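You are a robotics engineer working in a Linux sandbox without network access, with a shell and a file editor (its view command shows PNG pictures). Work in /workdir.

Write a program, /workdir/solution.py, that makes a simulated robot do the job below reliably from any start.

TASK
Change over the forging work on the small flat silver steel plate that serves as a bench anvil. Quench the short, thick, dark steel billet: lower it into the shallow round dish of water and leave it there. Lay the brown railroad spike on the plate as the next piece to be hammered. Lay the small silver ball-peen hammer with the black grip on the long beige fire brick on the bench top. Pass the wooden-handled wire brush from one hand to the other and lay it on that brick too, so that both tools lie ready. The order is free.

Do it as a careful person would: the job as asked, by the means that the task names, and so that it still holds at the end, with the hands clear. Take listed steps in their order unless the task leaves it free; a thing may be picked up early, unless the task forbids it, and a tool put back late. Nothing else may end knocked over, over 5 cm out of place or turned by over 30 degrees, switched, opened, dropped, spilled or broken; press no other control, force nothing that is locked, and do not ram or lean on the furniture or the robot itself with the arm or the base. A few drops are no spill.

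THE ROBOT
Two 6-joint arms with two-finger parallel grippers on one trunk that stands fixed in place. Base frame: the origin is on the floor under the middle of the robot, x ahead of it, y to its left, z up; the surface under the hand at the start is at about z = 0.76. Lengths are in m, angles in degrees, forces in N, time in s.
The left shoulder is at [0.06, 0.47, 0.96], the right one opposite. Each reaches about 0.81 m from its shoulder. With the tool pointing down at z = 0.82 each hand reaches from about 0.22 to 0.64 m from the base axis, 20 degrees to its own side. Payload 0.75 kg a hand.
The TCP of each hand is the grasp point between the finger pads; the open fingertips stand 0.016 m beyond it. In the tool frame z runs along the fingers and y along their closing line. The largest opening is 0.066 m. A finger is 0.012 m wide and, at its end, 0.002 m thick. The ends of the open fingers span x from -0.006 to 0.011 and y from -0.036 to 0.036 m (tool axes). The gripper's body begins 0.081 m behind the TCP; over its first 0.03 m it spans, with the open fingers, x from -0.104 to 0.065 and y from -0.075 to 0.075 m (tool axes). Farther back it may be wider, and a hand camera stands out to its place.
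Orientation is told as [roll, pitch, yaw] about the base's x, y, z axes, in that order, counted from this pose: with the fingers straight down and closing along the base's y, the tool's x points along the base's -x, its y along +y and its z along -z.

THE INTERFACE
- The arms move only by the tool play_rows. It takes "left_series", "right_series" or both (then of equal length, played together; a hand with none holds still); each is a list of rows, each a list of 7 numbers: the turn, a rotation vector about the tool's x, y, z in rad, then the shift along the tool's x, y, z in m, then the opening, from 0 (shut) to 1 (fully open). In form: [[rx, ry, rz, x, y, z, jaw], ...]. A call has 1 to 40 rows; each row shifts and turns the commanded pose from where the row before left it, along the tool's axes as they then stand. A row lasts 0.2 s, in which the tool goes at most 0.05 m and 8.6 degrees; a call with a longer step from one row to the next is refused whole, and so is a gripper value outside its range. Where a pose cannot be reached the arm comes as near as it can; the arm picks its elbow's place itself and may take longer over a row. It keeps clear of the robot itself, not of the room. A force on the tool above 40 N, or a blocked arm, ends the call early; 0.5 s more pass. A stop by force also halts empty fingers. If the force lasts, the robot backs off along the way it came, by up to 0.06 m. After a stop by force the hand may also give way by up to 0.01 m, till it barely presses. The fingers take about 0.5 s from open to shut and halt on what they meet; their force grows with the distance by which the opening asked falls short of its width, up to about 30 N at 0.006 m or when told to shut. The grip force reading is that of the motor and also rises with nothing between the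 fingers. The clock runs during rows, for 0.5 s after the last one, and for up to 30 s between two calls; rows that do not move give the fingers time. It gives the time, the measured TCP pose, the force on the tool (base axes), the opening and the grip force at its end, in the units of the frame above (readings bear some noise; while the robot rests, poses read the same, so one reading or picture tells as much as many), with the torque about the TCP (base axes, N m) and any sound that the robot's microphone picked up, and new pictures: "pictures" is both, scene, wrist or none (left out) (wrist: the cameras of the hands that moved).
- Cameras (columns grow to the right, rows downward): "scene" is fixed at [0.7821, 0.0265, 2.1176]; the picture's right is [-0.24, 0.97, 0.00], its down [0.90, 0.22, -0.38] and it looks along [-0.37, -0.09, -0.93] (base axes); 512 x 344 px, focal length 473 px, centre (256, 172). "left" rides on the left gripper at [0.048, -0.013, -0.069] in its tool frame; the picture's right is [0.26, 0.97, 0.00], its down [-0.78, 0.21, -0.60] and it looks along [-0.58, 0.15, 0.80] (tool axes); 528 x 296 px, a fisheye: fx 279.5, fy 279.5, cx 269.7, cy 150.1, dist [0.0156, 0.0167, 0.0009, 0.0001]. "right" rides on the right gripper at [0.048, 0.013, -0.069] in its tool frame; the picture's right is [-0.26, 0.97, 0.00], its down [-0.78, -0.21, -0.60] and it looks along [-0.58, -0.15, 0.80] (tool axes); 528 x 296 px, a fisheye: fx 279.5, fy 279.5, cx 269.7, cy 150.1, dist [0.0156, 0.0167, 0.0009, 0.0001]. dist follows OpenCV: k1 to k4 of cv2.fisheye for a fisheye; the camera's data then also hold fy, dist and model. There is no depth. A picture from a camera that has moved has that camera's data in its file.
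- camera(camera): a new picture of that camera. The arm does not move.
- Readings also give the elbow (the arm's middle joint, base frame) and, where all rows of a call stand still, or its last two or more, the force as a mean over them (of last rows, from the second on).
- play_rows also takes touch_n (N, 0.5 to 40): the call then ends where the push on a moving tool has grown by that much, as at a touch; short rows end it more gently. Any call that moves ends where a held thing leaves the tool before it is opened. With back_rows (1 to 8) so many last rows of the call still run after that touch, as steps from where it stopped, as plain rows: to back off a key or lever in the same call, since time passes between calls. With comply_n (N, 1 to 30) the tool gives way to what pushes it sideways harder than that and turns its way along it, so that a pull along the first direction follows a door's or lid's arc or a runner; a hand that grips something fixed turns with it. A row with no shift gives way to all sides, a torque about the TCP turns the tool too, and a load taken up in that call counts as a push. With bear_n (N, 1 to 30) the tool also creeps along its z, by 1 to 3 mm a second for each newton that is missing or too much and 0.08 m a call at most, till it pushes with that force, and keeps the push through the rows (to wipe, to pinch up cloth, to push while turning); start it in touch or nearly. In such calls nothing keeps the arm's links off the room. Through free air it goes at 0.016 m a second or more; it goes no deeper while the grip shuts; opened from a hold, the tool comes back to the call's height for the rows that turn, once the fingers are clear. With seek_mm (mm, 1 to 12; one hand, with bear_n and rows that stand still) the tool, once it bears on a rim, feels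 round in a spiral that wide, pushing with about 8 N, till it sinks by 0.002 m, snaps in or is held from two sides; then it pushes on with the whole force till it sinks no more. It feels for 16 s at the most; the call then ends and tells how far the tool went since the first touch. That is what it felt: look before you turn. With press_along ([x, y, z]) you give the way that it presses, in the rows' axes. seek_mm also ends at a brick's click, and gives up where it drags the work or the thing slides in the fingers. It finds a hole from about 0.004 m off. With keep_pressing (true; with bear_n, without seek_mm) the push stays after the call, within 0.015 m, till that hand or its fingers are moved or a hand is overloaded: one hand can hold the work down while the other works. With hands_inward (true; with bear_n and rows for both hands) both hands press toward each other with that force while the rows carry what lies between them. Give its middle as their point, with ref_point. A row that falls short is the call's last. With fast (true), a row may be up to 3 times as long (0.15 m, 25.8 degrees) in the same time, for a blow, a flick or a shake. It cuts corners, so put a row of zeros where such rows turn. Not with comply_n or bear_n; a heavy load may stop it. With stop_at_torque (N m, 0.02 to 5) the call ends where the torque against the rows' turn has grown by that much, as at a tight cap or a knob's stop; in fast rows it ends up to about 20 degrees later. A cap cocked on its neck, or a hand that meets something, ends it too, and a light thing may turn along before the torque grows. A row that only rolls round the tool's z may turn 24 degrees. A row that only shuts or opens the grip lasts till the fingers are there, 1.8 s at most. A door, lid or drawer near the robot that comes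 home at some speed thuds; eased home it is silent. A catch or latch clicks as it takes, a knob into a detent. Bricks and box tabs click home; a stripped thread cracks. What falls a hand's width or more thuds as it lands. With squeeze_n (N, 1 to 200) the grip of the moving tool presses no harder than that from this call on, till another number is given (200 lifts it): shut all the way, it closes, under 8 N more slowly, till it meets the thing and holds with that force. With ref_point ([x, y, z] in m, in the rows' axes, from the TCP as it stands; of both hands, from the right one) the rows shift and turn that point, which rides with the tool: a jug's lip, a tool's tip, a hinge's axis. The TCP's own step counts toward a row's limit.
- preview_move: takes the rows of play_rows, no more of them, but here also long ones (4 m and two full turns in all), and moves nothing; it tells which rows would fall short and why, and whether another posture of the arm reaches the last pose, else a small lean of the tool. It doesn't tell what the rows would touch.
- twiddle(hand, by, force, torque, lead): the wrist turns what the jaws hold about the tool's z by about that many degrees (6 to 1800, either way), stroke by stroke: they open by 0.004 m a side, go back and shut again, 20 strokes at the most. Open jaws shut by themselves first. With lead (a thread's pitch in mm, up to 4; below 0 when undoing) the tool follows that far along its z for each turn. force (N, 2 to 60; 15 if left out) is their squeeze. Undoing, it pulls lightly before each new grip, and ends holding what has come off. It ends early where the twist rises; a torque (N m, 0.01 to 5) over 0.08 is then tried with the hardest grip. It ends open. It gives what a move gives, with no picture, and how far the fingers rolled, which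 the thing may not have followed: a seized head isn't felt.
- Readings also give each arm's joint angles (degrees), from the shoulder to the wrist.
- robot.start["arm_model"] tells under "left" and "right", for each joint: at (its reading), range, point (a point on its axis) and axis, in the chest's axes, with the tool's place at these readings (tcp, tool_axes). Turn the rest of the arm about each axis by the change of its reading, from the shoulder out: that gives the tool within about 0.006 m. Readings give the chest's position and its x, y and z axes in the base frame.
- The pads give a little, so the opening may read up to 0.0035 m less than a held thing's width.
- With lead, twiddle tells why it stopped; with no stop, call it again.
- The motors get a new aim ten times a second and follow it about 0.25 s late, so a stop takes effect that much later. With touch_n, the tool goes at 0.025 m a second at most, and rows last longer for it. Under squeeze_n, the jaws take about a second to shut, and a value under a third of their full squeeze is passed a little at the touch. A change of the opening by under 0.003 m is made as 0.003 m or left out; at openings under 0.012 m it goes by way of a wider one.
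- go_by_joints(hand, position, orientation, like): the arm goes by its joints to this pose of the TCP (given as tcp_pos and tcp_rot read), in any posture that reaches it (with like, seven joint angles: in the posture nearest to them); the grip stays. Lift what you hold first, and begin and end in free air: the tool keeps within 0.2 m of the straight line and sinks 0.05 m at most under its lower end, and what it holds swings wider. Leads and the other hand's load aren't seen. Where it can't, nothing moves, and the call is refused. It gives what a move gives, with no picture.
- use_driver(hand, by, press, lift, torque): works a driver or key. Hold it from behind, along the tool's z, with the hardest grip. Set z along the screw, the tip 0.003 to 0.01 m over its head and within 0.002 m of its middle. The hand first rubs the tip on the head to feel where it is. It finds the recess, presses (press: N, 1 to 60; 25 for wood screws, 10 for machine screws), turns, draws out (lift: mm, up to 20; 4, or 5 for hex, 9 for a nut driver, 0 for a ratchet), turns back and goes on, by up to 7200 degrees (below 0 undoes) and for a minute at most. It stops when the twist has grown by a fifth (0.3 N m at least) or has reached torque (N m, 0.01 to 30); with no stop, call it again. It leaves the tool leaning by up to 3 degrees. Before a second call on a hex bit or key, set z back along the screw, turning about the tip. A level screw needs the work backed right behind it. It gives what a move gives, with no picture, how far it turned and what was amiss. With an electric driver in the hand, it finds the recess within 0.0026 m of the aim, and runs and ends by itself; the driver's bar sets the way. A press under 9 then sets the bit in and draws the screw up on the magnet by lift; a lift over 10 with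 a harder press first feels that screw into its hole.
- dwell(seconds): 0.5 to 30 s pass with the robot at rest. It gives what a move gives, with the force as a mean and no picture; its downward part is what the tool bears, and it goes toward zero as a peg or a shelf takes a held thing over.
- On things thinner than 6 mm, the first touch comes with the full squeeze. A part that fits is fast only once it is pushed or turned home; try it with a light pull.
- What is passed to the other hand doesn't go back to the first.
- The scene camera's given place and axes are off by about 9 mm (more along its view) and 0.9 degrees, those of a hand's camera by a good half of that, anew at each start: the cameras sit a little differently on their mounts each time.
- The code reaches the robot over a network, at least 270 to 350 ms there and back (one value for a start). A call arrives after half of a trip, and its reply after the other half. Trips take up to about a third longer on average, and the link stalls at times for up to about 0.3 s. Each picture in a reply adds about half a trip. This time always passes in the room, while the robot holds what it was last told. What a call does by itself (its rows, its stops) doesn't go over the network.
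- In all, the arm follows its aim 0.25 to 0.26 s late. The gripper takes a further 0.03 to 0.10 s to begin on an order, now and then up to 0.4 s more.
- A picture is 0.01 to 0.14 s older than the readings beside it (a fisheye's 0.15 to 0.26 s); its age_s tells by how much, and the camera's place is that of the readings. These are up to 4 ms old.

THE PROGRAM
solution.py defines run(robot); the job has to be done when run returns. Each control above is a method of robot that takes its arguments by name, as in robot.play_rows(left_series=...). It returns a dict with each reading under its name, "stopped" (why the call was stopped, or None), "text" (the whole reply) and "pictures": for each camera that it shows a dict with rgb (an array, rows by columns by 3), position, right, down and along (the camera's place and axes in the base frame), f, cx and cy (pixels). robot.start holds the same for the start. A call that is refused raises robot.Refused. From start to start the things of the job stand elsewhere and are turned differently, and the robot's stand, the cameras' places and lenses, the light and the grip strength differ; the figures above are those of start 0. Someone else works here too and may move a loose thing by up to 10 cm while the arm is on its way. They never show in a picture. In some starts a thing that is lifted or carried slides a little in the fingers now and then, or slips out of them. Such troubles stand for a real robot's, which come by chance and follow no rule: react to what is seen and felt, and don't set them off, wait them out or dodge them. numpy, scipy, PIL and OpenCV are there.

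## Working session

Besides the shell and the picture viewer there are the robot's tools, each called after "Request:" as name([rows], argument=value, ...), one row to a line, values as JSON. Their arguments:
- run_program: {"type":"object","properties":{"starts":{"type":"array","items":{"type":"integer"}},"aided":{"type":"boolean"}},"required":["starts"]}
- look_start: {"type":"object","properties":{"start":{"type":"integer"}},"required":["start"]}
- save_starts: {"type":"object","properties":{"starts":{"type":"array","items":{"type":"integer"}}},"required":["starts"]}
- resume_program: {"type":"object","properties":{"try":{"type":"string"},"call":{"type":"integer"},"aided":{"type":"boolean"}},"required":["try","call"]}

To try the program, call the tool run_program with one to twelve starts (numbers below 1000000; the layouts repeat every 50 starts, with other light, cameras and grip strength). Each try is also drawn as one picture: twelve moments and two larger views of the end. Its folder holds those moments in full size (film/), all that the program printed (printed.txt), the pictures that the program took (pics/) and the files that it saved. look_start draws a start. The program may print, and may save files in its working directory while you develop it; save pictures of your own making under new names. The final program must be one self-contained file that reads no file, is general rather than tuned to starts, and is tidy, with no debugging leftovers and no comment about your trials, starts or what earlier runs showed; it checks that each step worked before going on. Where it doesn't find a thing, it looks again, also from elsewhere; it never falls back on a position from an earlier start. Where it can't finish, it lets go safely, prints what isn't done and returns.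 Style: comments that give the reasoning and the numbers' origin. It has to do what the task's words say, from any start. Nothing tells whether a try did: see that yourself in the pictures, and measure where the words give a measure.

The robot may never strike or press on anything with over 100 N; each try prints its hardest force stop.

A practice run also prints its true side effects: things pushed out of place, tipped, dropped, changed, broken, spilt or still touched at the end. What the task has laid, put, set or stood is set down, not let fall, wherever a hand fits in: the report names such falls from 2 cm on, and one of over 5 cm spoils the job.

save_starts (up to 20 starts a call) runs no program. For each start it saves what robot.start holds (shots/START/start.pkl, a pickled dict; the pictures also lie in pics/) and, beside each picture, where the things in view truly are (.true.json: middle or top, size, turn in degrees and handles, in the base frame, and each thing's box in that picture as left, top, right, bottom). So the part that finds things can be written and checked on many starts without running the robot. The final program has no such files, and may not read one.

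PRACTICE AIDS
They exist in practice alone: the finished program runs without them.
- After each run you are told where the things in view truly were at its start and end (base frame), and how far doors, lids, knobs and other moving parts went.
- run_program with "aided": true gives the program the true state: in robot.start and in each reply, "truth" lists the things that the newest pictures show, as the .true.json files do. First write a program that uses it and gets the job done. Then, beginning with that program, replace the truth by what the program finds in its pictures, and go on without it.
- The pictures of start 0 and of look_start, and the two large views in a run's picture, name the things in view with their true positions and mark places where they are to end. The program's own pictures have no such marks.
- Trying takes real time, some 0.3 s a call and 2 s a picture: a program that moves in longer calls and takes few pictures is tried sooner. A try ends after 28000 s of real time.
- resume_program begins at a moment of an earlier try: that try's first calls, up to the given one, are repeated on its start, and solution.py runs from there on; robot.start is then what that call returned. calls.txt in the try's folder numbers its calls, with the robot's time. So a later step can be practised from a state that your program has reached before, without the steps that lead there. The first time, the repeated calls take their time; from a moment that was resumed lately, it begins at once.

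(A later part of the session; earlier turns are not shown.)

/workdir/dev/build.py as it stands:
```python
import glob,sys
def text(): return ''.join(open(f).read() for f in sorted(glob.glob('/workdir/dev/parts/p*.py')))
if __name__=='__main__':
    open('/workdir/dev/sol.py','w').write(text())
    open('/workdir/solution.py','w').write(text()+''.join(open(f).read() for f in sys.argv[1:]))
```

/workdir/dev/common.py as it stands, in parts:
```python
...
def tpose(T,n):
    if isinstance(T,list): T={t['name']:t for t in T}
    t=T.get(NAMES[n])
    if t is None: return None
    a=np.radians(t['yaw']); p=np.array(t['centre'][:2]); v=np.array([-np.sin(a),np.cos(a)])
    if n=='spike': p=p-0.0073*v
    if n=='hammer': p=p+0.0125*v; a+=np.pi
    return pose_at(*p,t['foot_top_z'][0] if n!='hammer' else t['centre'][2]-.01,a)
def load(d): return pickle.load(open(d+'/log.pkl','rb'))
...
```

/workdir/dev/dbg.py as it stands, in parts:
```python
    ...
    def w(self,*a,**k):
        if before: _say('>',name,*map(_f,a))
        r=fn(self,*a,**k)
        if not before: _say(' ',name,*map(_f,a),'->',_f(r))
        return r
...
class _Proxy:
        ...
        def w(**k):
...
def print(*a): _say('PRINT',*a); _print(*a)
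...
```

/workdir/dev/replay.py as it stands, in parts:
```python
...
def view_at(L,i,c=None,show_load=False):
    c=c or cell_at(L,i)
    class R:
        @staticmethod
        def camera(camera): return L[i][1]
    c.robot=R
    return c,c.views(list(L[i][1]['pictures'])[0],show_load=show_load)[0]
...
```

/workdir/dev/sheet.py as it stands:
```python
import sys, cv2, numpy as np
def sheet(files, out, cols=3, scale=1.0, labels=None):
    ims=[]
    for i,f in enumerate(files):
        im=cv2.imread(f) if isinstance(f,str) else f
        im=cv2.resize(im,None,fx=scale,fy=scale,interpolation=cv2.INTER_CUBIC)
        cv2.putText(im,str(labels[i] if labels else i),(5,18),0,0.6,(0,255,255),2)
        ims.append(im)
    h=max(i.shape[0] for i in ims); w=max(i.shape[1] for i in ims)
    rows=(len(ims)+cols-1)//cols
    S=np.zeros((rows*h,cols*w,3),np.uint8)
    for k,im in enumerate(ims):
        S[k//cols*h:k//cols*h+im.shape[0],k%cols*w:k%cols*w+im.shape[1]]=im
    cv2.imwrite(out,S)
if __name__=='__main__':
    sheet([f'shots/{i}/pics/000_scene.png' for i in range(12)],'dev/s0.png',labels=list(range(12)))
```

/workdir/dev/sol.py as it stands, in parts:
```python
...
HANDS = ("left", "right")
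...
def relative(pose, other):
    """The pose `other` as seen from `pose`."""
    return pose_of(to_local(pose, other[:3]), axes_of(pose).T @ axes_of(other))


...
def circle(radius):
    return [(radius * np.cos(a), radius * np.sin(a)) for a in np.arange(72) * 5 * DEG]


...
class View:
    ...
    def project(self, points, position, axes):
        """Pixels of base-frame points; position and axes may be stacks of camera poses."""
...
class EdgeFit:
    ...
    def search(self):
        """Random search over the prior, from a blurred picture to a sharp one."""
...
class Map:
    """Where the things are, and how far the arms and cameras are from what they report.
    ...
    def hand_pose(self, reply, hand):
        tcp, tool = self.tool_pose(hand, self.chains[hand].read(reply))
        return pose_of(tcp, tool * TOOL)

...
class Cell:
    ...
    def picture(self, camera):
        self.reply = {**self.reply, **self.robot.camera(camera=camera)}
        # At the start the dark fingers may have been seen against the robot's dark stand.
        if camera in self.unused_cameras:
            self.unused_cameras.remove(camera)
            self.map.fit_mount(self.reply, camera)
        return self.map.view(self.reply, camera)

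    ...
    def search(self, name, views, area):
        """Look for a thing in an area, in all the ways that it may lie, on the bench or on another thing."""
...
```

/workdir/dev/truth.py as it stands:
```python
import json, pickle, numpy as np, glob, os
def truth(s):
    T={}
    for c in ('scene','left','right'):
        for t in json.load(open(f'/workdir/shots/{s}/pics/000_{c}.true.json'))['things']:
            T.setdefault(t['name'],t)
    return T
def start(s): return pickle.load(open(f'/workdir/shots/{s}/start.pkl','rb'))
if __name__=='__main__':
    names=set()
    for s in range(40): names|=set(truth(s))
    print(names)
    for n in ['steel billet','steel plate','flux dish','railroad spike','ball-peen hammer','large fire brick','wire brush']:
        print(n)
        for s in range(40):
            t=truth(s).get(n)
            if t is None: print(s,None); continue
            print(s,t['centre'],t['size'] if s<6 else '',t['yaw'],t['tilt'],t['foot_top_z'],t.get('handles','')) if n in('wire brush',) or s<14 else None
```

```bash
cd /workdir/dev && for s in 19 79; do echo == $s; awk '/transfer brush/{f=1} /transfer billet/{f=0} f' ../runs/020_start$s/trace.txt | cut -c1-190 | head -60; done
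```

```text
== 19
 42 t0 > transfer brush
 42 t0   best_pass brush [276 98 760 -90 -0 -0] left -> Way(1.9,left,[10 0 34 0 35 0],[360 7 806 -90 -0 0])
 42 t0   choose brush -> (Way(1.9,left,[10 0 34 0 35 0],[360 7 806 -90 -0 0]),None)
 54 t0   still brush (left) False found 0.32 rival 0.39 share 0.63 [270 97 760 -89 -0 -0] [272 79 760 -92 -0 -0]
 57 t132 > survey
 58 t0   best_pass brush [270 100 760 -89 -0 -0] left -> Way(2.2,left,[10 0 34 0 35 0],[360 7 806 -90 -0 0])
 58 t0   choose brush -> (Way(2.2,left,[10 0 34 0 35 0],[360 7 806 -90 -0 0]),None)
 63 t145 > grasp left brush [10 0 34 0 35 0]
 68 t153 > hand_over left
 69 t156     held left brush [268 97 760 -89 -0 -0] true [0.264, 0.102, 0.82] -90.0 1 [0.799, 0.842] w 0.0262
 70 t158     held left brush [264 102 799 -89 -1 -1] true [0.269, 0.093, 0.834] -90.0 2 [0.811, 0.858] w 0.0262
 71 t160     held left brush [268 93 813 -89 1 -0] true [0.36, 0.003, 0.843] -96.0 31 [0.759, 0.928] w 0.0262
 72 t162     held left brush [361 3 825 -90 2 1] true [0.361, 0.001, 0.838] -96.0 28 [0.759, 0.917] w 0.0278
 73 t163     held left brush [362 2 821 -90 2 1] true [0.362, 0.004, 0.824] -96.0 21 [0.759, 0.889] w 0.0275
 74 t172     held left brush [362 6 807 -90 0 1] true [0.362, 0.004, 0.823] -96.0 21 [0.759, 0.886] w 0.0272
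 75 t0     held left brush [363 6 807 -90 0 1] true [0.362, 0.004, 0.823] -96.0 21 [0.759, 0.886] w 0.0272
 76 t0     held left brush [363 6 807 -90 0 1] true [0.362, 0.004, 0.823] -96.0 21 [0.759, 0.886] w 0.0272
 76 t0   check_load [8 0 31 0 34 -0] [11 -2 32 -0 38 -0]
 77 t176     held left brush [364 10 807 -90 -3 1] true [0.362, 0.004, 0.822] -96.0 21 [0.759, 0.885] w 0.0272
 78 t178     held left brush [363 10 806 -90 -3 1] true [0.361, 0.004, 0.822] -96.0 21 [0.759, 0.885] w 0.0272
 79 t180     held left brush [363 10 806 -90 -3 1] true [0.361, 0.004, 0.822] -96.0 21 [0.759, 0.885] w 0.0272
 80 t182     held left brush [363 10 806 -90 -3 1] true [0.361, 0.004, 0.822] -96.0 20 [0.759, 0.884] w 0.0272
 81 t183     held left brush [363 10 805 -90 -3 0] true [0.361, 0.004, 0.821] -96.0 20 [0.759, 0.884] w 0.0272
 82 t185     held left brush [364 10 805 -90 -3 1] true [0.361, 0.004, 0.821] -96.0 20 [0.759, 0.883] w 0.0272
 82 t185 PRINT Trouble: the second hand hasn't closed on the brush.
 83 t187     held left brush [364 10 805 -90 -3 1] true [0.361, 0.004, 0.821] -96.0 20 [0.759, 0.883] w 0.0272
 84 t189     held left brush [364 10 805 -90 -3 1] true [0.36, 0.003, 0.821] -96.0 20 [0.759, 0.882] w 0.0272
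 85 t191     held left brush [363 9 805 -90 -4 1] true [0.361, 0.003, 0.821] -96.0 20 [0.759, 0.882] w 0.0272
 86 t192     held left brush [363 9 804 -90 -4 1] true [0.361, 0.003, 0.82] -96.0 20 [0.759, 0.882] w 0.0272
 87 t201     held left brush [363 9 804 -90 -4 1] true [0.361, 0.003, 0.82] -96.0 19 [0.759, 0.88] w 0.0272
 88 t202     held left brush [363 9 804 -90 -4 1] true [0.361, 0.003, 0.819] -96.0 19 [0.759, 0.88] w 0.0272
 89 t206     held left brush [363 10 803 -90 -4 0] true [0.358, 0.008, 0.818] -96.0 19 [0.759, 0.877] w 0.0272
 90 t207     held left brush [360 15 803 -90 -5 -1] true [0.36, 0.006, 0.827] -96.0 19 [0.77, 0.885] w 0.0272
 91 t208     held left brush [362 13 812 -90 -4 -1] true [0.362, 0.004, 0.838] -96.0 17 [0.782, 0.894] w 0.0272
 92 t210     held left brush [365 12 822 -90 -3 0] true [0.32, 0.033, 0.844] -96.0 14 [0.796, 0.892] w 0.0272
 92 t210 > set_down left [320 40 760 270 0 0] bench
 93 t212     held left brush [322 38 827 -90 1 0] true [0.32, 0.031, 0.824] -96.0 12 [0.779, 0.869] w 0.0272
 94 t214     held left brush [322 34 807 -91 2 2] true [0.318, 0.035, 0.796] -93.0 9 [0.759, 0.832] w 0.0272
 95 t216     held left brush [321 41 779 -90 -0 0] true [0.321, 0.032, 0.781] -93.0 6 [0.759, 0.803] w 0.026
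 96 t218     held left brush [324 38 764 -90 1 1] true [0.323, 0.028, 0.781] -94.0 3 [0.759, 0.802] w 0.026
 97 t220     held left brush [325 34 763 -90 2 1] true [0.323, 0.028, 0.781] -94.0 3 [0.76, 0.802] w 0.0257
 97 t220   land 0.792 -> 0.00355
100 t228 > survey
101 t0 > transfer brush
101 t0   best_pass brush [322 28 760 -93 0 -0] left -> Way(2.2,left,[10 0 34 0 35 0],[360 7 806 -90 -0 0])
101 t0   choose brush -> (Way(2.2,left,[10 0 34 0 35 0],[360 7 806 -90 -0 0]),None)
107 t0   still brush (left) False found 0.21 rival 0.30 share 0.62 [322 25 760 -93 0 -0] [325 -1 760 -96 0 -0]
110 t248 > survey
111 t0   best_pass brush [322 28 760 -93 0 -0] left -> Way(2.1,left,[10 0 34 0 35 0],[360 7 806 -90 -0 0])
111 t0   choose brush -> (Way(2.1,left,[10 0 34 0 35 0],[360 7 806 -90 -0 0]),None)
118 t263 > grasp left brush [10 0 34 0 35 0]
123 t272 > hand_over left
124 t274     held left brush [322 26 760 -93 0 -0] true [0.319, 0.034, 0.811] -94.0 1 [0.79, 0.833] w 0.0285
125 t276     held left brush [318 34 792 -93 -2 -1] true [0.321, 0.027, 0.828] -94.0 1 [0.806, 0.849] w 0.0285
126 t278     held left brush [321 27 809 -94 -0 -1] true [0.362, 0.005, 0.846] -91.0 3 [0.82, 0.872] w 0.0285
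127 t279     held left brush [361 4 827 -90 1 1] true [0.362, 0.005, 0.84] -91.0 2 [0.815, 0.865] w 0.0285
128 t281     held left brush [361 4 821 -91 1 0] true [0.364, 0.004, 0.831] -90.0 2 [0.805, 0.856] w 0.0285
129 t282     held left brush [363 3 812 -90 1 1] true [0.361, 0.009, 0.825] -91.0 1 [0.803, 0.847] w 0.0285
130 t291     held left brush [361 9 806 -90 -0 0] true [0.36, 0.009, 0.823] -91.0 0 [0.802, 0.844] w 0.0285
131 t0     held left brush [360 10 803 -90 -1 0] true [0.36, 0.009, 0.823] -91.0 0 [0.802, 0.844] w 0.0285
== 79
 34 t0 > transfer brush
 34 t0   best_pass brush [299 184 760 123 -0 0] left -> Way(3.3,left,[10 0 34 180 -26 0],[360 67 798 -90 -0 0])
 34 t0   choose brush -> (Way(3.3,left,[10 0 34 180 -26 0],[360 67 798 -90 -0 0]),None)
 46 t0   still brush (left) False found 0.11 rival 0.16 share 0.45 [304 176 760 123 -0 0] [291 201 760 120 -0 0]
 49 t117 > survey
 50 t0   best_pass brush [302 180 760 122 -0 0] left -> Way(3.3,left,[10 0 34 180 -26 0],[360 67 798 -90 -0 0])
 50 t0   choose brush -> (Way(3.3,left,[10 0 34 180 -26 0],[360 67 798 -90 -0 0]),None)
 56 t130 > grasp left brush [10 0 34 180 -26 0]
 58 t134 > hand_over left
 59 t137     held left brush [303 176 760 122 -0 0] true [0.297, 0.184, 0.808] 122.0 2 [0.782, 0.833] w 0.0293
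 60 t138     held left brush [298 183 788 122 2 0] true [0.3, 0.18, 0.821] 123.0 1 [0.8, 0.843] w 0.0293
 61 t142 STOP stopped in row 13 (left hand): the arm was blocked; the commanded pose is now the measured one
 61 t142     held left brush [302 179 802 122 1 -0] true [0.287, 0.141, 0.82] 145.0 2 [0.795, 0.844] w 0.0293
 62 t147     held left brush [301 142 802 167 -4 1] true [0.354, 0.048, 0.818] -102.0 11 [0.785, 0.85] w 0.0329
 63 t149     held left brush [352 65 798 -91 -1 -1] true [0.356, 0.048, 0.818] -102.0 10 [0.786, 0.849] w 0.0283
 64 t150     held left brush [354 65 798 -91 -1 -1] true [0.361, 0.051, 0.814] -101.0 9 [0.784, 0.845] w 0.0283
 65 t152     held left brush [359 68 794 -90 -0 -0] true [0.36, 0.052, 0.815] -101.0 10 [0.783, 0.847] w 0.0283
 66 t153     held left brush [358 69 795 -90 -0 -0] true [0.361, 0.05, 0.817] -101.0 9 [0.786, 0.848] w 0.0283
 67 t157     held left brush [359 67 797 -90 -0 -0] true [0.362, 0.05, 0.819] -101.0 9 [0.787, 0.85] w 0.0283
 68 t0     held left brush [360 67 798 -90 0 -0] true [0.362, 0.05, 0.819] -101.0 9 [0.787, 0.85] w 0.0283
 69 t0     held left brush [360 67 798 -90 0 -0] true [0.362, 0.049, 0.819] -101.0 9 [0.787, 0.851] w 0.0283
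 69 t0   check_load [8 0 34 180 -26 -0] [2 -2 37 -175 -5 -3]
 70 t163     held left brush [361 49 797 -95 21 -1] true [0.363, 0.049, 0.821] -101.0 9 [0.789, 0.853] w 0.0283
 71 t165     held left brush [361 48 799 -95 21 -1] true [0.363, 0.049, 0.821] -101.0 9 [0.789, 0.853] w 0.0283
 72 t166 SHORT right  row 2 (row 2: the arm would meet the other arm; short by 0.005 m and 0.0 degrees)
 72 t166     held left brush [362 47 800 -95 21 -1] true [0.364, 0.049, 0.822] -101.0 9 [0.789, 0.854] w 0.0283
 73 t167 SHORT right  row 1 (row 1: the arm would meet the other arm; short by 0.014 m and 0.0 degrees)
 73 t167     held left brush [362 47 801 -95 21 -1] true [0.364, 0.049, 0.822] -101.0 9 [0.789, 0.854] w 0.0283
 74 t168 SHORT right  row 1 (row 1: the arm would meet the other arm; short by 0.014 m and 1.0 degrees)
 74 t168     held left brush [362 47 801 -95 21 -1] true [0.364, 0.049, 0.822] -101.0 9 [0.79, 0.855] w 0.0283
 75 t169 SHORT right  row 1 (row 1: the arm would meet the other arm; short by 0.013 m and 1.0 degrees)
 75 t169     held left brush [362 47 801 -95 21 -1] true [0.364, 0.049, 0.822] -101.0 9 [0.79, 0.855] w 0.0283
 76 t172     held left brush [362 47 801 -95 21 -1] true [0.364, 0.048, 0.823] -101.0 9 [0.79, 0.856] w 0.0283
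 76 t172 PRINT Trouble: the second hand hasn't closed on the brush.
 77 t173     held left brush [362 47 802 -95 21 -1] true [0.364, 0.048, 0.823] -100.0 9 [0.79, 0.856] w 0.0283
 78 t174 SHORT right  row 1 (row 1: the arm would meet the other arm; short by 0.016 m and 1.0 degrees)
 78 t174     held left brush [362 47 802 -95 21 -1] true [0.364, 0.048, 0.823] -100.0 9 [0.79, 0.856] w 0.0283
 79 t176     held left brush [362 47 802 -95 21 -1] true [0.364, 0.048, 0.824] -100.0 10 [0.791, 0.857] w 0.0283
 80 t178     held left brush [362 46 803 -95 22 -0] true [0.364, 0.048, 0.824] -100.0 10 [0.791, 0.857] w 0.0283
 81 t182     held left brush [362 46 803 -95 22 -0] true [0.364, 0.048, 0.825] -100.0 10 [0.791, 0.858] w 0.0283
 82 t185     held left brush [363 46 803 -95 22 -0] true [0.364, 0.048, 0.866] -101.0 11 [0.831, 0.902] w 0.0283
 83 t188     held left brush [362 45 845 -95 21 -1] true [0.325, 0.074, 0.87] -125.0 29 [0.79, 0.95] w 0.0283
 83 t188 > set_down left [320 80 760 240 0 0] bench
 84 t190     held left brush [325 79 848 -119 0 -0] true [0.327, 0.069, 0.825] -124.0 21 [0.759, 0.891] w 0.0283
 85 t192     held left brush [327 74 804 -120 1 2] true [0.32, 0.072, 0.799] -126.0 9 [0.76, 0.839] w 0.0281
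 86 t194     held left brush [321 81 780 -120 0 0] true [0.321, 0.067, 0.78] -126.0 0 [0.76, 0.8] w 0.0279
 87 t196     held left brush [323 77 761 -120 0 1] true [0.322, 0.065, 0.78] -126.0 0 [0.76, 0.8] w 0.0274
 88 t198     held left brush [324 74 761 -120 1 2] true [0.317, 0.066, 0.78] -126.0 1 [0.76, 0.801] w 0.0274
 88 t198   land 0.797 -> 0.00129
 91 t207 > survey
 92 t0 > transfer brush
 92 t0   best_pass brush [314 70 760 -126 0 0] left -> Way(1.8,left,[10 0 34 0 35 0],[360 7 806 -90 -0 0])
 92 t0   choose brush -> (Way(1.8,left,[10 0 34 0 35 0],[360 7 806 -90 -0 0]),None)
 99 t0 > grasp left brush [10 0 34 0 35 0]
102 t228 > hand_over left
103 t231     held left brush [313 68 760 -126 0 0] true [0.31, 0.072, 0.809] -127.0 2 [0.787, 0.83] w 0.0293
104 t233     held left brush [307 76 789 -127 -1 -3] true [0.317, 0.066, 0.832] -126.0 0 [0.811, 0.852] w 0.0293
105 t236     held left brush [314 69 811 -126 -0 -0] true [0.365, 0.002, 0.849] -90.0 2 [0.825, 0.872] w 0.0293
106 t238     held left brush [365 4 828 -90 1 1] true [0.366, 0.001, 0.844] -89.0 2 [0.82, 0.868] w 0.0293
107 t239     held left brush [366 3 823 -90 1 1] true [0.363, 0.002, 0.831] -89.0 1 [0.809, 0.852] w 0.0293
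```

```bash
cd /workdir/dev && for s in 31 12 30; do echo == $s; awk '/transfer brush/{f=1} /transfer billet/{f=0} f' ../runs/020_start$s/trace.txt | grep -v best_pass | cut -c1-190 | awk '/held/{n++; if(n>5)next} !/held/{n=0} 1' | head -48; done
```

```text
== 31
 31 t0 > transfer brush
 31 t0   choose brush -> (Way(2.7,left,[80 0 34 0 -26 0],[360 -67 806 90 -0 0]),None)
 43 t0 > grasp left brush [80 0 34 0 -26 0]
 48 t112 > hand_over left
 49 t115 STOP stopped in row 9 (left hand): the held thing left the tool; the commanded pose is now the measured one
 49 t115     held left brush [256 54 760 89 -0 0] true [0.288, 0.077, 0.778] 82.0 178 [0.755, 0.801] w 0.0293
 49 t115 PRINT Trouble: the brush has slipped out of the left hand.
 52 t128 > survey
 53 t0   search brush (scene) True shape0 [295 69 760 83 0 0] last 0.12
 53 t0 > transfer brush
 53 t0   choose brush -> (Way(5.2,left,[80 0 34 0 -26 0],[360 -67 806 90 -0 0]),None)
 61 t0   still brush (left) False found 0.03 rival 0.07 share 0.39 [294 71 760 82 -0 -0] [302 143 760 84 -0 -0]
 64 t168 > survey
 65 t0   choose brush -> (Way(5.1,left,[80 0 34 0 -26 0],[360 -67 806 90 -0 0]),None)
 72 t189 > grasp left brush [80 0 34 0 -26 0]
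 75 t194 > hand_over left
 76 t197     held left brush [292 83 760 82 -0 -0] true [0.285, 0.086, 0.843] 83.0 179 [0.822, 0.864] w 0.0234
 77 t199     held left brush [287 93 824 83 2 2] true [0.29, 0.078, 0.863] 82.0 178 [0.84, 0.887] w 0.0234
 78 t202     held left brush [292 84 845 82 0 1] true [0.361, -0.075, 0.873] 90.0 178 [0.851, 0.894] w 0.0234
 79 t204     held left brush [361 -70 857 90 -1 -1] true [0.363, -0.078, 0.84] 90.0 178 [0.82, 0.861] w 0.0234
 80 t206     held left brush [363 -73 825 90 -1 -1] true [0.36, -0.073, 0.82] 91.0 179 [0.798, 0.843] w 0.0234
 83 t0   check_load [78 0 34 0 -26 -0] [79 3 34 -0 -27 -0]
 84 t214     held left brush [362 -66 801 90 1 -0] true [0.36, -0.071, 0.817] 91.0 179 [0.794, 0.84] w 0.0234
 85 t216     held left brush [362 -66 800 90 1 -0] true [0.36, -0.071, 0.817] 91.0 179 [0.794, 0.84] w 0.0234
 86 t218     held left brush [362 -65 799 90 1 0] true [0.36, -0.071, 0.816] 91.0 179 [0.793, 0.84] w 0.0234
 87 t220     held left brush [362 -65 798 90 1 0] true [0.36, -0.071, 0.816] 91.0 179 [0.793, 0.839] w 0.0234
 88 t221     held left brush [362 -65 798 90 1 0] true [0.36, -0.071, 0.816] 91.0 179 [0.792, 0.839] w 0.0234
 94 t239 > deliver right
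 95 t242     held right brush [359 -65 799 90 1 0] true [0.362, -0.072, 0.889] 91.0 180 [0.869, 0.909] w 0.0289
 96 t244     held right brush [359 -67 871 89 0 1] true [0.365, -0.067, 0.903] 91.0 178 [0.878, 0.927] w 0.0289
 97 t248     held right brush [363 -61 885 90 2 -0] true [0.495, -0.373, 0.915] 22.0 174 [0.885, 0.945] w 0.0289
 98 t0     held right brush [497 -370 895 21 0 8] true [0.495, -0.373, 0.915] 22.0 174 [0.885, 0.945] w 0.0289
 99 t0     held right brush [497 -370 895 21 0 8] true [0.495, -0.373, 0.915] 22.0 174 [0.885, 0.945] w 0.0289
 99 t0 > set_down right [497 -375 826 20 -0 6] brick
100 t251     held right brush [497 -370 895 21 0 8] true [0.497, -0.373, 0.888] 22.0 175 [0.864, 0.913] w 0.0289
101 t253     held right brush [498 -370 868 20 3 8] true [0.495, -0.377, 0.866] 22.0 175 [0.835, 0.896] w 0.0289
102 t255     held right brush [497 -375 846 20 0 6] true [0.5, -0.375, 0.842] 22.0 177 [0.819, 0.865] w 0.0289
103 t257     held right brush [501 -373 822 20 1 6] true [0.503, -0.374, 0.842] 22.0 177 [0.819, 0.865] w 0.0289
104 t258     held right brush [504 -373 822 20 2 6] true [0.504, -0.374, 0.842] 22.0 177 [0.819, 0.865] w 0.0289
104 t258   land 0.855 -> -0.00333
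109 t270 > survey
110 t0   still brush (scene) True found 0.23 rival 0.23 share 1.00 [505 -372 824 20 0 0] [502 -375 824 20 -0 0]
== 12
 38 t0 > transfer brush
 38 t0   choose brush -> (Way(4.2,left,[80 0 34 0 -26 0],[360 -67 806 90 -0 0]),None)
 51 t0   still brush (left) False found 0.10 rival 0.12 share 0.39 [315 308 760 -40 -0 -0] [279 346 760 -42 -0 -0]
 54 t118 > survey
 55 t0   choose brush -> (Way(4.2,left,[80 0 34 0 -26 0],[360 -67 806 90 -0 0]),None)
 60 t129 > grasp left brush [80 0 34 0 -26 0]
 62 t133 > hand_over left
 63 t136     held left brush [314 307 760 -40 -0 -0] true [0.309, 0.311, 0.826] -40.0 2 [0.801, 0.851] w 0.0291
 64 t138 STOP stopped in row 4 (left hand): the held thing left the tool; the commanded pose is now the measured one
 64 t138     held left brush [307 312 806 -40 -2 -0] true [0.322, 0.275, 0.774] -28.0 83 [0.757, 0.792] w 0.0291
 64 t138 PRINT Trouble: the brush has slipped out of the left hand.
 67 t146 > survey
 68 t0   search brush (scene) True shape2 [324 280 760 -28 0 0] last 0.15
 68 t0 > transfer brush
 68 t0   choose brush -> (Way(5.0,left,[80 0 25 0 -26 0],[360 -67 806 90 -0 0]),None)
 74 t0   still brush (left) False found 0.06 rival 0.08 share 0.57 [323 279 760 -27 0 -0] [292 294 760 -27 0 -0]
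 77 t171 > survey
 78 t0   choose brush -> (Way(5.0,left,[80 0 25 0 -26 0],[360 -67 806 90 -0 0]),None)
 85 t185 > grasp left brush [80 0 25 0 -26 0]
 87 t189 > hand_over left
 88 t192     held left brush [322 279 760 -27 0 -0] true [0.314, 0.281, 0.834] -27.0 85 [0.812, 0.856] w 0.0358
 89 t194     held left brush [314 284 820 -27 -2 0] true [0.322, 0.275, 0.847] -27.0 86 [0.831, 0.864] w 0.0358
 90 t201     held left brush [323 278 833 -27 -0 0] true [0.369, -0.071, 0.841] 90.0 84 [0.822, 0.86] w 0.0358
 91 t203     held left brush [364 -65 825 90 1 -1] true [0.372, -0.077, 0.84] 90.0 83 [0.821, 0.86] w 0.0358
 92 t204     held left brush [368 -71 824 90 -1 -2] true [0.365, -0.073, 0.823] 90.0 85 [0.805, 0.841] w 0.0358
 96 t0   check_load [80 0 26 0 -26 0] [80 -3 28 -1 -34 0]
 97 t219     held left brush [358 -62 791 91 8 -0] true [0.364, -0.072, 0.819] 90.0 85 [0.802, 0.836] w 0.0358
 98 t220     held left brush [358 -62 790 91 8 -0] true [0.364, -0.072, 0.819] 90.0 85 [0.802, 0.836] w 0.0358
 99 t223     held left brush [358 -62 790 91 8 -0] true [0.364, -0.072, 0.819] 90.0 85 [0.802, 0.835] w 0.0358
100 t224     held left brush [358 -62 789 91 8 -0] true [0.364, -0.072, 0.818] 90.0 85 [0.802, 0.835] w 0.0358
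101 t226     held left brush [358 -62 789 91 8 -0] true [0.36, -0.073, 0.818] 89.0 86 [0.801, 0.835] w 0.0358
105 t240 > deliver right
106 t244     held right brush [356 -64 785 91 8 0] true [0.353, -0.079, 0.894] 89.0 87 [0.873, 0.915] w 0.0349
107 t246     held right brush [352 -69 865 91 6 2] true [0.359, -0.073, 0.918] 89.0 86 [0.901, 0.936] w 0.0349
108 t250     held right brush [359 -61 890 91 8 0] true [0.596, -0.272, 0.937] 79.0 85 [0.906, 0.969] w 0.0349
109 t0     held right brush [597 -262 908 81 2 -0] true [0.596, -0.272, 0.937] 79.0 85 [0.906, 0.969] w 0.0349
110 t0     held right brush [597 -262 908 81 2 -0] true [0.596, -0.272, 0.937] 79.0 85 [0.906, 0.969] w 0.0349
110 t0 > set_down right [595 -268 824 81 0 -0] brick
111 t253     held right brush [596 -264 907 81 2 -1] true [0.6, -0.271, 0.895] 79.0 85 [0.864, 0.926] w 0.0349
112 t255     held right brush [601 -264 864 81 2 -1] true [0.596, -0.274, 0.876] 79.0 85 [0.841, 0.91] w 0.0349
113 t257     held right brush [595 -267 845 81 0 -0] true [0.597, -0.275, 0.848] 79.0 86 [0.821, 0.875] w 0.0349
114 t259     held right brush [597 -267 820 81 0 -0] true [0.598, -0.274, 0.847] 79.0 86 [0.822, 0.872] w 0.0349
115 t260     held right brush [597 -267 818 81 1 -1] true [0.597, -0.273, 0.846] 79.0 87 [0.822, 0.871] w 0.0349
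115 t260   land 0.849 -> -0.00496
120 t274 > survey
== 30
 32 t0 > transfer brush
 32 t0   choose brush -> (Way(4.6,left,[80 0 34 0 -26 0],[360 -67 831 90 -0 0]),None)
 44 t0 > grasp left brush [80 0 34 0 -26 0]
 47 t116 > hand_over left
 48 t119 STOP stopped in row 6 (left hand): the held thing left the tool; the commanded pose is now the measured one
 48 t119     held left brush [268 155 760 89 -0 0] true [0.257, 0.163, 0.78] 88.0 0 [0.76, 0.8] w 0.0289
 48 t119 PRINT Trouble: the brush has slipped out of the left hand.
 51 t131 > survey
 52 t0   search brush (scene) True shape0 [254 170 760 87 0 0] last 0.23
 52 t0 > transfer brush
 52 t0   choose brush -> (Way(4.6,left,[80 0 34 0 -26 0],[360 -67 831 90 -0 0]),None)
 58 t0 > grasp left brush [80 0 34 0 -26 0]
 60 t163 > hand_over left
 61 t167     held left brush [257 169 760 87 -0 0] true [0.249, 0.168, 0.852] 88.0 2 [0.829, 0.874] w 0.0293
 62 t168     held left brush [250 174 832 87 1 2] true [0.255, 0.164, 0.864] 88.0 0 [0.843, 0.885] w 0.0293
 63 t173     held left brush [256 169 844 87 0 0] true [0.366, -0.069, 0.869] 91.0 3 [0.842, 0.897] w 0.0293
 64 t174     held left brush [364 -66 851 90 -0 -1] true [0.368, -0.071, 0.859] 91.0 3 [0.832, 0.887] w 0.0293
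 65 t176     held left brush [366 -68 842 90 -0 -1] true [0.364, -0.07, 0.85] 91.0 3 [0.823, 0.877] w 0.0293
 68 t0   check_load [81 0 33 0 -26 -0] [79 1 45 -1 -17 0]
 69 t185     held left brush [363 -71 833 91 -9 -0] true [0.362, -0.069, 0.847] 91.0 3 [0.819, 0.875] w 0.0293
 70 t187     held left brush [362 -71 831 91 -9 -0] true [0.362, -0.069, 0.846] 91.0 4 [0.818, 0.874] w 0.0293
 71 t188     held left brush [361 -70 829 91 -9 -0] true [0.362, -0.069, 0.846] 91.0 4 [0.817, 0.874] w 0.0293
 72 t190     held left brush [361 -70 829 91 -9 -0] true [0.362, -0.069, 0.845] 91.0 4 [0.817, 0.874] w 0.0293
 73 t192     held right brush [361 -70 829 91 -9 -0] true [0.361, -0.069, 0.845] 91.0 4 [0.816, 0.873] w 0.0293
 76 t206 > deliver right
 77 t208     held right brush [359 -71 827 91 -9 0] true [0.358, -0.073, 0.878] 91.0 2 [0.854, 0.902] w 0.0293
 78 t210     held right brush [357 -75 863 91 -11 2] true [0.362, -0.068, 0.901] 91.0 4 [0.873, 0.93] w 0.0293
 79 t217     held right brush [362 -69 886 91 -9 -0] true [0.501, -0.247, 0.919] -53.0 9 [0.879, 0.959] w 0.0293
 80 t0     held right brush [499 -244 904 -52 -1 2] true [0.501, -0.247, 0.919] -53.0 9 [0.879, 0.959] w 0.0293
 81 t0     held right brush [499 -244 904 -52 -1 2] true [0.501, -0.248, 0.919] -53.0 9 [0.879, 0.959] w 0.0293
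 81 t0 > set_down right [498 -252 824 -53 -0 -0] brick
 82 t220     held right brush [499 -244 904 -52 -1 2] true [0.503, -0.247, 0.883] -53.0 9 [0.843, 0.923] w 0.0293
 83 t222     held right brush [501 -243 868 -53 -1 3] true [0.499, -0.254, 0.857] -52.0 9 [0.816, 0.899] w 0.0293
 84 t224     held right brush [497 -251 842 -52 -0 -0] true [0.504, -0.255, 0.844] -51.0 3 [0.816, 0.871] w 0.0293
 85 t226     held right brush [502 -253 826 -52 1 0] true [0.505, -0.256, 0.844] -51.0 0 [0.824, 0.864] w 0.0293
 86 t228     held right brush [504 -253 825 -52 1 1] true [0.506, -0.254, 0.844] -51.0 0 [0.824, 0.864] w 0.0293
 86 t228   land 0.858 -> 0.00153
 89 t237 > survey
```

```bash
cd /workdir/dev && python3 - <<'E'
from common import *
for run,idx in (('020_start31',range(46,51)),('020_start12',range(61,66)),('020_start30',range(46,50)),('020_start19',range(66,74))):
    L=load('../runs/'+run); print(run)
    for i in idx:
        m,q=L[i]
        if m=='play_rows': print(i,q['t'],'rows',len(q['args'].get('left_series',[])),'w',q['left_grip_width'],'F',q['left_grasp_force'],'z',q['left_tcp_pos'][2],q['left_wrist_force'],q.get('stopped'),[ (k,v) for k,v in q.items() if 'sound' in k or 'heard' in k])
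E
cat t_slide2.py
```

```text
020_start31
46 108.6 rows 3 w 0.048 F 0.0 z 0.7871 [3.3, -3.2, 1.2] None []
47 110.0 rows 3 w 0.048 F 0.2 z 0.786 [-2.9, 2.8, -2.1] None []
48 111.6 rows 3 w 0.0293 F 32.2 z 0.7865 [-1.0, -2.2, 0.2] None []
49 115.2 rows 9 w 0.0 F 24.7 z 0.8567 [2.2, 0.5, -0.8] stopped in row 9 (left hand): the held thing left the tool; the commanded pose is now the measured one []
50 116.8 rows 3 w 0.0179 F 0.0 z 0.857 [0.4, -1.1, 0.9] None []
020_start12
61 131.6 rows 8 w 0.048 F 0.1 z 0.792 [1.0, -1.7, 2.2] None []
62 133.3 rows 3 w 0.0291 F 33.7 z 0.7919 [-1.5, 2.1, 5.0] None []
63 136.0 rows 7 w 0.0291 F 33.1 z 0.8349 [-1.8, 0.4, -10.3] None []
64 138.1 rows 4 w 0.0 F 25.6 z 0.8553 [-4.7, 3.8, -2.1] stopped in row 4 (left hand): the held thing left the tool; the commanded pose is now the measured one []
65 139.7 rows 3 w 0.0179 F 0.1 z 0.8554 [-4.8, 3.6, -0.6] None []
020_start30
46 113.8 rows 3 w 0.0479 F 0.0 z 0.7913 [2.6, -2.3, 0.6] None []
47 115.6 rows 3 w 0.0289 F 31.4 z 0.7913 [-0.8, -1.4, 2.2] None []
48 118.8 rows 9 w 0.0 F 22.2 z 0.8503 [-2.2, 2.7, 0.1] stopped in row 6 (left hand): the held thing left the tool; the commanded pose is now the measured one []
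49 120.5 rows 3 w 0.0179 F 0.0 z 0.8509 [-0.6, -0.9, 0.0] None []
020_start19
66 150.2 rows 3 w 0.048 F 0.0 z 0.7987 [5.4, -5.0, -2.2] None []
67 151.6 rows 3 w 0.048 F 0.0 z 0.7971 [-0.3, -1.4, -3.5] None []
68 153.3 rows 3 w 0.0262 F 31.2 z 0.7975 [2.4, -2.6, 0.1] None []
69 156.2 rows 7 w 0.0262 F 31.4 z 0.8377 [-2.3, 0.3, -11.2] None []
70 157.7 rows 3 w 0.0262 F 30.6 z 0.8519 [-0.5, -0.5, -10.5] None []
71 160.2 rows 8 w 0.0278 F 31.5 z 0.8665 [-12.2, 12.4, 1.2] None []
72 161.6 rows 3 w 0.0275 F 30.5 z 0.8615 [-3.7, 5.1, 5.2] None []
73 163.1 rows 3 w 0.0272 F 30.6 z 0.8479 [-3.9, 6.2, 4.3] None []
from common import *
import re
# relative motion of each load in the hand: true middle and tilt against the estimate after the same call
for d in sorted(sum([glob.glob('../runs/'+a+'*') for a in sys.argv[1:]],[])):
    L=load(d); tr=open(d+'/trace.txt').read().split('\n'); out={}
    rows=[l for l in tr if '    held ' in l or ' grasp ' in l]
    n=0
    for a,b in zip(rows,rows[1:]):
        if ' grasp ' in a: n+=1; continue
        if ' grasp ' in b: continue
        w=a.split(); i=int(w[0]); name=w[4]
        if int(b.split()[0])!=i+1 or b.split()[3]!=w[3]: continue
        est=np.array(re.search(r'\[(.*?)\]',b).group(1).split(),float)
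        t={x['name']:x for x in L[i][1]['truth']}[NAMES[name]]; P=tpose([t],name)
        sh=SHAPES[name][0]; E=np.r_[est[:3]/1000,est[3:]*DEG]
        pts=np.vstack([sh.points*[1,1,0],sh.points*[1,1,0]+[0,0,sh.top]]); lo,hi=pts.min(0),pts.max(0)
        box=to_base(E,np.array(list(product(*zip(lo,hi)))))
        zmid=np.mean(t['foot_top_z'])-box[:,2].mean(); ext=(t['foot_top_z'][1]-t['foot_top_z'][0])-np.ptp(box[:,2])
        ax=np.array([np.cos(E[3]),np.sin(E[3])])
        out.setdefault((n,name,w[3]),[]).append(((P[:2]-E[:2])@ax*1000,zmid*1000,ext*1000,L[i][1].get(w[3]+'_grasp_force',30)))
    for k,v in out.items():
        v=np.array(v)
        if np.ptp(v[:,1])>9 or np.ptp(v[:,2])>22 or v[:,3].min()<15: print(d[8:],k[1],k[2][0],'dz',np.round(v[:,1]).astype(int).tolist(),'ext',np.round(v[:,2]).astype(int).tolist(),'F',v[:,3].min())
```

```bash
cd /workdir/dev && cat > t_width.py <<'E'
from common import *
for d in sorted(sum([glob.glob('../runs/'+a+'*') for a in sys.argv[1:]],[])):
    L=load(d); prev={h:0.066 for h in HANDS}; st=None
    for i,(m,q) in enumerate(L):
        if 'state' in q: st=q['state']
        if m!='play_rows': continue
        for h in HANDS:
            rows=q['args'].get(h+'_series')
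            if rows and rows[-1][6]==0 and prev[h]>0 and len(rows)==3:
                t=[t for t in q.get('truth',[]) if t['name']=='wire brush']
                M=Map(L[0][1]); M.x=st[0].copy(); hp=M.hand_pose(q,h)
                if t:
                    P=tpose(t,'brush'); rel=relative(P,hp)
                    if np.linalg.norm(rel[:3])<.12: print(d[8:],i,h[0],np.r_[rel[:3]*1000,np.degrees(rel[3:])].round(0),'tilt',t[0]['tilt'],'w',q[h+'_grip_width'],'F',q[h+'_grasp_force'])
            if rows: prev[h]=rows[-1][6]
E
python3 t_width.py 020 | sort -k5,5n | cut -c1-150
```

```text
020_start79 102 l [10. -4. 34. -0. 35.  0.] tilt 0 w 0.0293 F 33.2
020_start8 48 l [12. -2. 34.  1. 35. -0.] tilt 0 w 0.0296 F 27.6
020_start19 123 l [14. -0. 33.  1. 35.  1.] tilt 0 w 0.0285 F 30.8
020_start19 68 l [10.  0. 30.  1. 34. -0.] tilt 1 w 0.0262 F 31.2
020_start52 48 l [11. -0. 33.  0. 35. -0.] tilt 0 w 0.0296 F 21.2
020_start31 90 r [14.  2. 35. -1. 36.  1.] tilt 178 w 0.0289 F 32.1
020_start38 60 r [15.  2. 31. -1. 41. -0.] tilt 1 w 0.0279 F 33.1
020_start21 49 l [18.  3. 31.  0. 34.  0.] tilt 0 w 0.0294 F 33.3
020_start30 72 r [13.  3. 44.  0. 26. -0.] tilt 4 w 0.0293 F 31.2
020_start60 47 l [14.  5. 33. -0. 35. -0.] tilt 0 w 0.0294 F 33.2
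020_start5 48 l [ 6. -0. 33. -0. 35.  0.] tilt 0 w 0.0293 F 30.6
020_start79 58 l [   6.   -1.   33. -180.  -26.   -0.] tilt 0 w 0.0293 F 32.8
020_start62 73 r [ 12.   1.  31. 179. -31.  -1.] tilt 3 w 0.0267 F 33.4
020_start12 101 r [  19.    0.   13. -178.  -34.    0.] tilt 86 w 0.0349 F 32.8
020_start79 76 r [  62.    4.   96. -175.    9.    1.] tilt 9 w 0.0 F 26.0
020_start19 82 r [ 73.  10.  75.   7. -30.   0.] tilt 20 w 0.0 F 24.2
020_start79 116 r [ 76.  -1.  36. 180.  46.   0.] tilt 1 w 0.029 F 33.0
020_start5 62 r [ 77.   0.  33.  -0. -26.  -0.] tilt 1 w 0.029 F 29.9
020_start52 63 r [ 77.  -3.  33. 180.  49.  -0.] tilt 0 w 0.0292 F 20.7
020_start12 87 l [ 78.   3.  27.   0. -26.   0.] tilt 85 w 0.0358 F 32.3
020_start62 57 l [ 79.   0.  32.   1. -26.  -0.] tilt 0 w 0.029 F 32.7
020_start12 62 l [ 81.  -1.  33.   0. -26.  -0.] tilt 0 w 0.0291 F 33.7
020_start38 47 l [ 81.   3.  34.   0. -26.  -0.] tilt 0 w 0.0289 F 33.8
020_start60 61 r [  81.    4.   39. -179.   46.   -0.] tilt 2 w 0.0292 F 33.2
020_start19 141 r [ 82.   1.  31.   0. -28.  -1.] tilt 0 w 0.029 F 31.2
020_start8 62 r [ 82.  -1.  31.  -1. -28.  -1.] tilt 0 w 0.0293 F 27.3
020_start31 48 l [ 84.  -3.  31.  -2. -26.   0.] tilt 0 w 0.0293 F 32.2
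020_start30 47 l [ 85.  -1.  33.  -0. -26.   0.] tilt 0 w 0.0289 F 31.4
020_start31 75 l [ 85.  -3.  39.   0. -26.  -0.] tilt 178 w 0.0234 F 31.8
020_start21 62 r [ 86.   6.  31.   1. -28.   0.] tilt 0 w 0.029 F 33.0
020_start30 60 l [ 87.  -1.  33.  -1. -26.  -0.] tilt 0 w 0.0293 F 31.0
```

```bash
cd /workdir/dev && python3 t_width.py 013 016 020 > w.txt; python3 - <<'E'
import re,numpy as np
rows=[]
for l in open('w.txt'):
    v=np.array(re.search(r'\[(.*?)\]',l).group(1).split(),float); w=l.split()
    if float(w[-5])<8 and float(w[-3])>0.01: rows.append((v[2],v[0],v[4],abs(v[3])>90,float(w[-3])*1000,float(w[-1]),w[0],w[2]))
for r in sorted(rows): print(*r)
E
```

```text
30.0 10.0 34.0 False 26.200000000000003 31.2 020_start19 l
30.0 107.0 36.0 True 28.1 22.0 013_start71 r
31.0 12.0 -31.0 True 26.700000000000003 33.4 020_start62 r
31.0 15.0 41.0 False 27.900000000000002 33.1 020_start38 r
31.0 18.0 34.0 False 29.4 33.3 020_start21 l
31.0 82.0 -28.0 False 29.0 31.2 020_start19 r
31.0 82.0 -28.0 False 29.3 27.3 020_start8 r
31.0 84.0 -26.0 False 29.3 32.2 020_start31 l
31.0 86.0 -28.0 False 29.0 33.0 020_start21 r
32.0 5.0 35.0 False 26.9 29.7 013_start87 r
32.0 79.0 -26.0 False 29.0 32.7 020_start62 l
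32.0 100.0 37.0 True 29.3 32.8 013_start75 r
33.0 6.0 -26.0 True 29.3 32.8 020_start79 l
33.0 6.0 35.0 False 28.9 33.1 016_start75 r
33.0 6.0 35.0 False 29.3 30.6 020_start5 l
33.0 11.0 35.0 False 29.6 21.2 020_start52 l
33.0 14.0 35.0 False 28.5 30.8 020_start19 l
33.0 14.0 35.0 False 29.4 33.2 020_start60 l
33.0 77.0 -26.0 False 29.0 29.9 020_start5 r
33.0 77.0 49.0 True 29.2 20.7 020_start52 r
33.0 81.0 -26.0 False 29.1 33.7 020_start12 l
33.0 85.0 -26.0 False 28.9 31.4 020_start30 l
33.0 87.0 -26.0 False 29.3 31.0 020_start30 l
34.0 2.0 36.0 False 27.799999999999997 33.1 013_start50 r
34.0 10.0 35.0 False 29.3 33.2 020_start79 l
34.0 10.0 36.0 False 28.299999999999997 25.1 013_start80 r
34.0 12.0 35.0 False 29.6 27.6 020_start8 l
34.0 19.0 38.0 False 29.3 26.4 016_start27 r
34.0 81.0 -26.0 False 28.9 33.8 020_start38 l
34.0 100.0 40.0 True 29.2 20.9 016_start52 r
35.0 4.0 34.0 False 29.6 20.9 013_start53 l
35.0 6.0 35.0 False 29.6 21.1 016_start52 l
35.0 7.0 35.0 False 26.700000000000003 31.0 016_start19 l
35.0 98.0 35.0 True 29.2 33.0 013_start56 l
35.0 101.0 35.0 True 29.3 33.1 016_start37 l
36.0 5.0 34.0 False 29.6 20.9 013_start52 l
36.0 5.0 35.0 False 29.2 32.9 013_start70 l
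36.0 7.0 35.0 False 28.5 32.6 013_start66 l
36.0 8.0 35.0 False 27.5 31.2 016_start19 l
36.0 8.0 35.0 False 28.299999999999997 26.4 016_start13 l
36.0 8.0 35.0 False 28.9 33.1 016_start66 l
36.0 11.0 35.0 False 29.4 32.6 013_start60 l
36.0 14.0 34.0 False 29.0 21.8 013_start71 l
36.0 40.0 10.0 False 29.3 32.9 016_start75 l
36.0 76.0 46.0 True 29.0 33.0 020_start79 r
36.0 95.0 36.0 True 29.2 21.3 013_start53 r
36.0 99.0 38.0 True 29.2 20.8 013_start52 r
36.0 100.0 35.0 True 29.3 32.1 016_start31 l
36.0 102.0 35.0 True 29.2 24.8 013_start67 l
37.0 3.0 35.0 False 29.4 28.8 016_start23 l
37.0 5.0 35.0 False 29.3 32.8 016_start62 l
37.0 6.0 35.0 False 29.3 33.6 013_start75 l
37.0 9.0 29.0 False 28.6 25.0 016_start80 r
37.0 96.0 35.0 True 29.0 31.2 016_start19 r
37.0 97.0 34.0 True 29.0 29.3 016_start23 r
37.0 98.0 35.0 True 29.4 25.3 013_start80 l
37.0 101.0 35.0 True 29.3 30.0 013_start87 l
37.0 101.0 35.0 True 29.3 32.0 016_start31 l
37.0 102.0 35.0 True 29.3 32.9 016_start75 l
37.0 103.0 35.0 True 29.3 25.7 016_start27 l
37.0 106.0 35.0 True 29.3 25.1 016_start80 l
37.0 106.0 36.0 True 29.3 32.8 016_start66 r
38.0 99.0 36.0 True 29.2 33.1 013_start70 r
38.0 100.0 35.0 True 29.3 33.2 016_start17 l
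38.0 102.0 35.0 True 29.2 32.5 013_start50 l
39.0 4.0 30.0 False 27.900000000000002 32.8 016_start37 r
39.0 6.0 33.0 False 29.3 32.8 016_start17 r
39.0 81.0 46.0 True 29.2 33.2 020_start60 r
39.0 97.0 36.0 True 28.9 33.4 013_start66 r
41.0 95.0 35.0 True 29.3 25.7 016_start13 r
42.0 3.0 29.0 False 29.3 32.4 016_start31 r
44.0 13.0 26.0 False 29.3 31.2 020_start30 r
44.0 104.0 33.0 True 29.2 33.3 013_start60 r
46.0 9.0 43.0 False 29.3 33.1 013_start56 r
48.0 3.0 36.0 False 29.6 24.7 013_start67 r
```

```bash
cd /workdir/dev && cat > t_stand.py <<'E'
from replay import *
ims=[];lab=[]
run=sys.argv[1]; L=load('../runs/'+run); X,Z,Z0=map(float,sys.argv[2:5])
for i in map(int,sys.argv[5:]):
    c,v=view_at(L,i); im=cv2.resize(v.picture['rgb'][...,::-1].copy(),None,fx=2,fy=2,interpolation=cv2.INTER_CUBIC)
    im=(255*(im/255)**.6).astype(np.uint8)
    for (x,z),col in (((X,Z),(0,255,0)),((X,Z0),(0,255,255)),((.21,.76),(255,0,255))):
        P=np.array([(x,y,z) for y in np.arange(-.62,.621,.02)])
        for q in v.project(P,v.position,v.axes):
            if abs(q).max()<3000: cv2.circle(im,(int(q[0]*2+1),int(q[1]*2+1)),2,col,-1)
    ims.append(im[:592,:1024]); lab.append(str(i))
sheet(ims,'a.png',cols=2,scale=.8,labels=lab)
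E
python3 - <<'E'
from replay import *
for run in ('020_start79','020_start30','020_start31'):
  L=load('../runs/'+run)
  for i,(m,q) in enumerate(L):
    if i and q.get('pictures') and 'scene' not in q['pictures']:
        p=list(q['pictures'].values())[0]
        d=np.array([.16,p['position'][1],.82])-p['position']; 
        if np.dot(d/np.linalg.norm(d),p['along'])>.6: print(run,i,np.round(p['position'],2).tolist(),np.round(p['along'],2).tolist())
E
```

```text
020_start79 5 [0.22, -0.13, 1.06] [0.59, -0.12, -0.8]
020_start79 94 [0.38, 0.15, 1.03] [-0.22, -0.51, -0.83]
020_start30 5 [0.2, -0.17, 1.06] [0.59, -0.15, -0.8]
020_start30 38 [0.17, 0.01, 1.01] [0.76, 0.01, -0.65]
020_start30 40 [0.24, 0.12, 1.04] [0.01, 0.46, -0.89]
020_start30 44 [0.28, 0.21, 0.91] [-0.15, 0.17, -0.97]
020_start30 54 [0.26, 0.14, 1.04] [-0.12, 0.44, -0.89]
020_start30 58 [0.27, 0.23, 0.91] [-0.15, 0.17, -0.97]
020_start30 157 [0.3, -0.05, 1.0] [0.0, -0.37, -0.93]
020_start31 5 [0.2, -0.14, 1.06] [0.59, -0.11, -0.8]
020_start31 37 [0.16, 0.02, 1.01] [0.77, -0.0, -0.64]
020_start31 39 [0.23, 0.03, 1.03] [0.05, 0.47, -0.88]
020_start31 43 [0.26, 0.12, 0.9] [-0.12, 0.2, -0.97]
020_start31 55 [0.28, 0.04, 1.04] [-0.04, 0.45, -0.89]
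020_start31 67 [0.29, 0.04, 1.05] [-0.02, 0.44, -0.9]
020_start31 134 [0.32, 0.16, 0.94] [-0.16, -0.53, -0.83]
```

```bash
cd /workdir/dev && python3 t_stand.py 020_start30 .16 .82 .76 3 40 44 54 58 157
```

```text
(no output)
```

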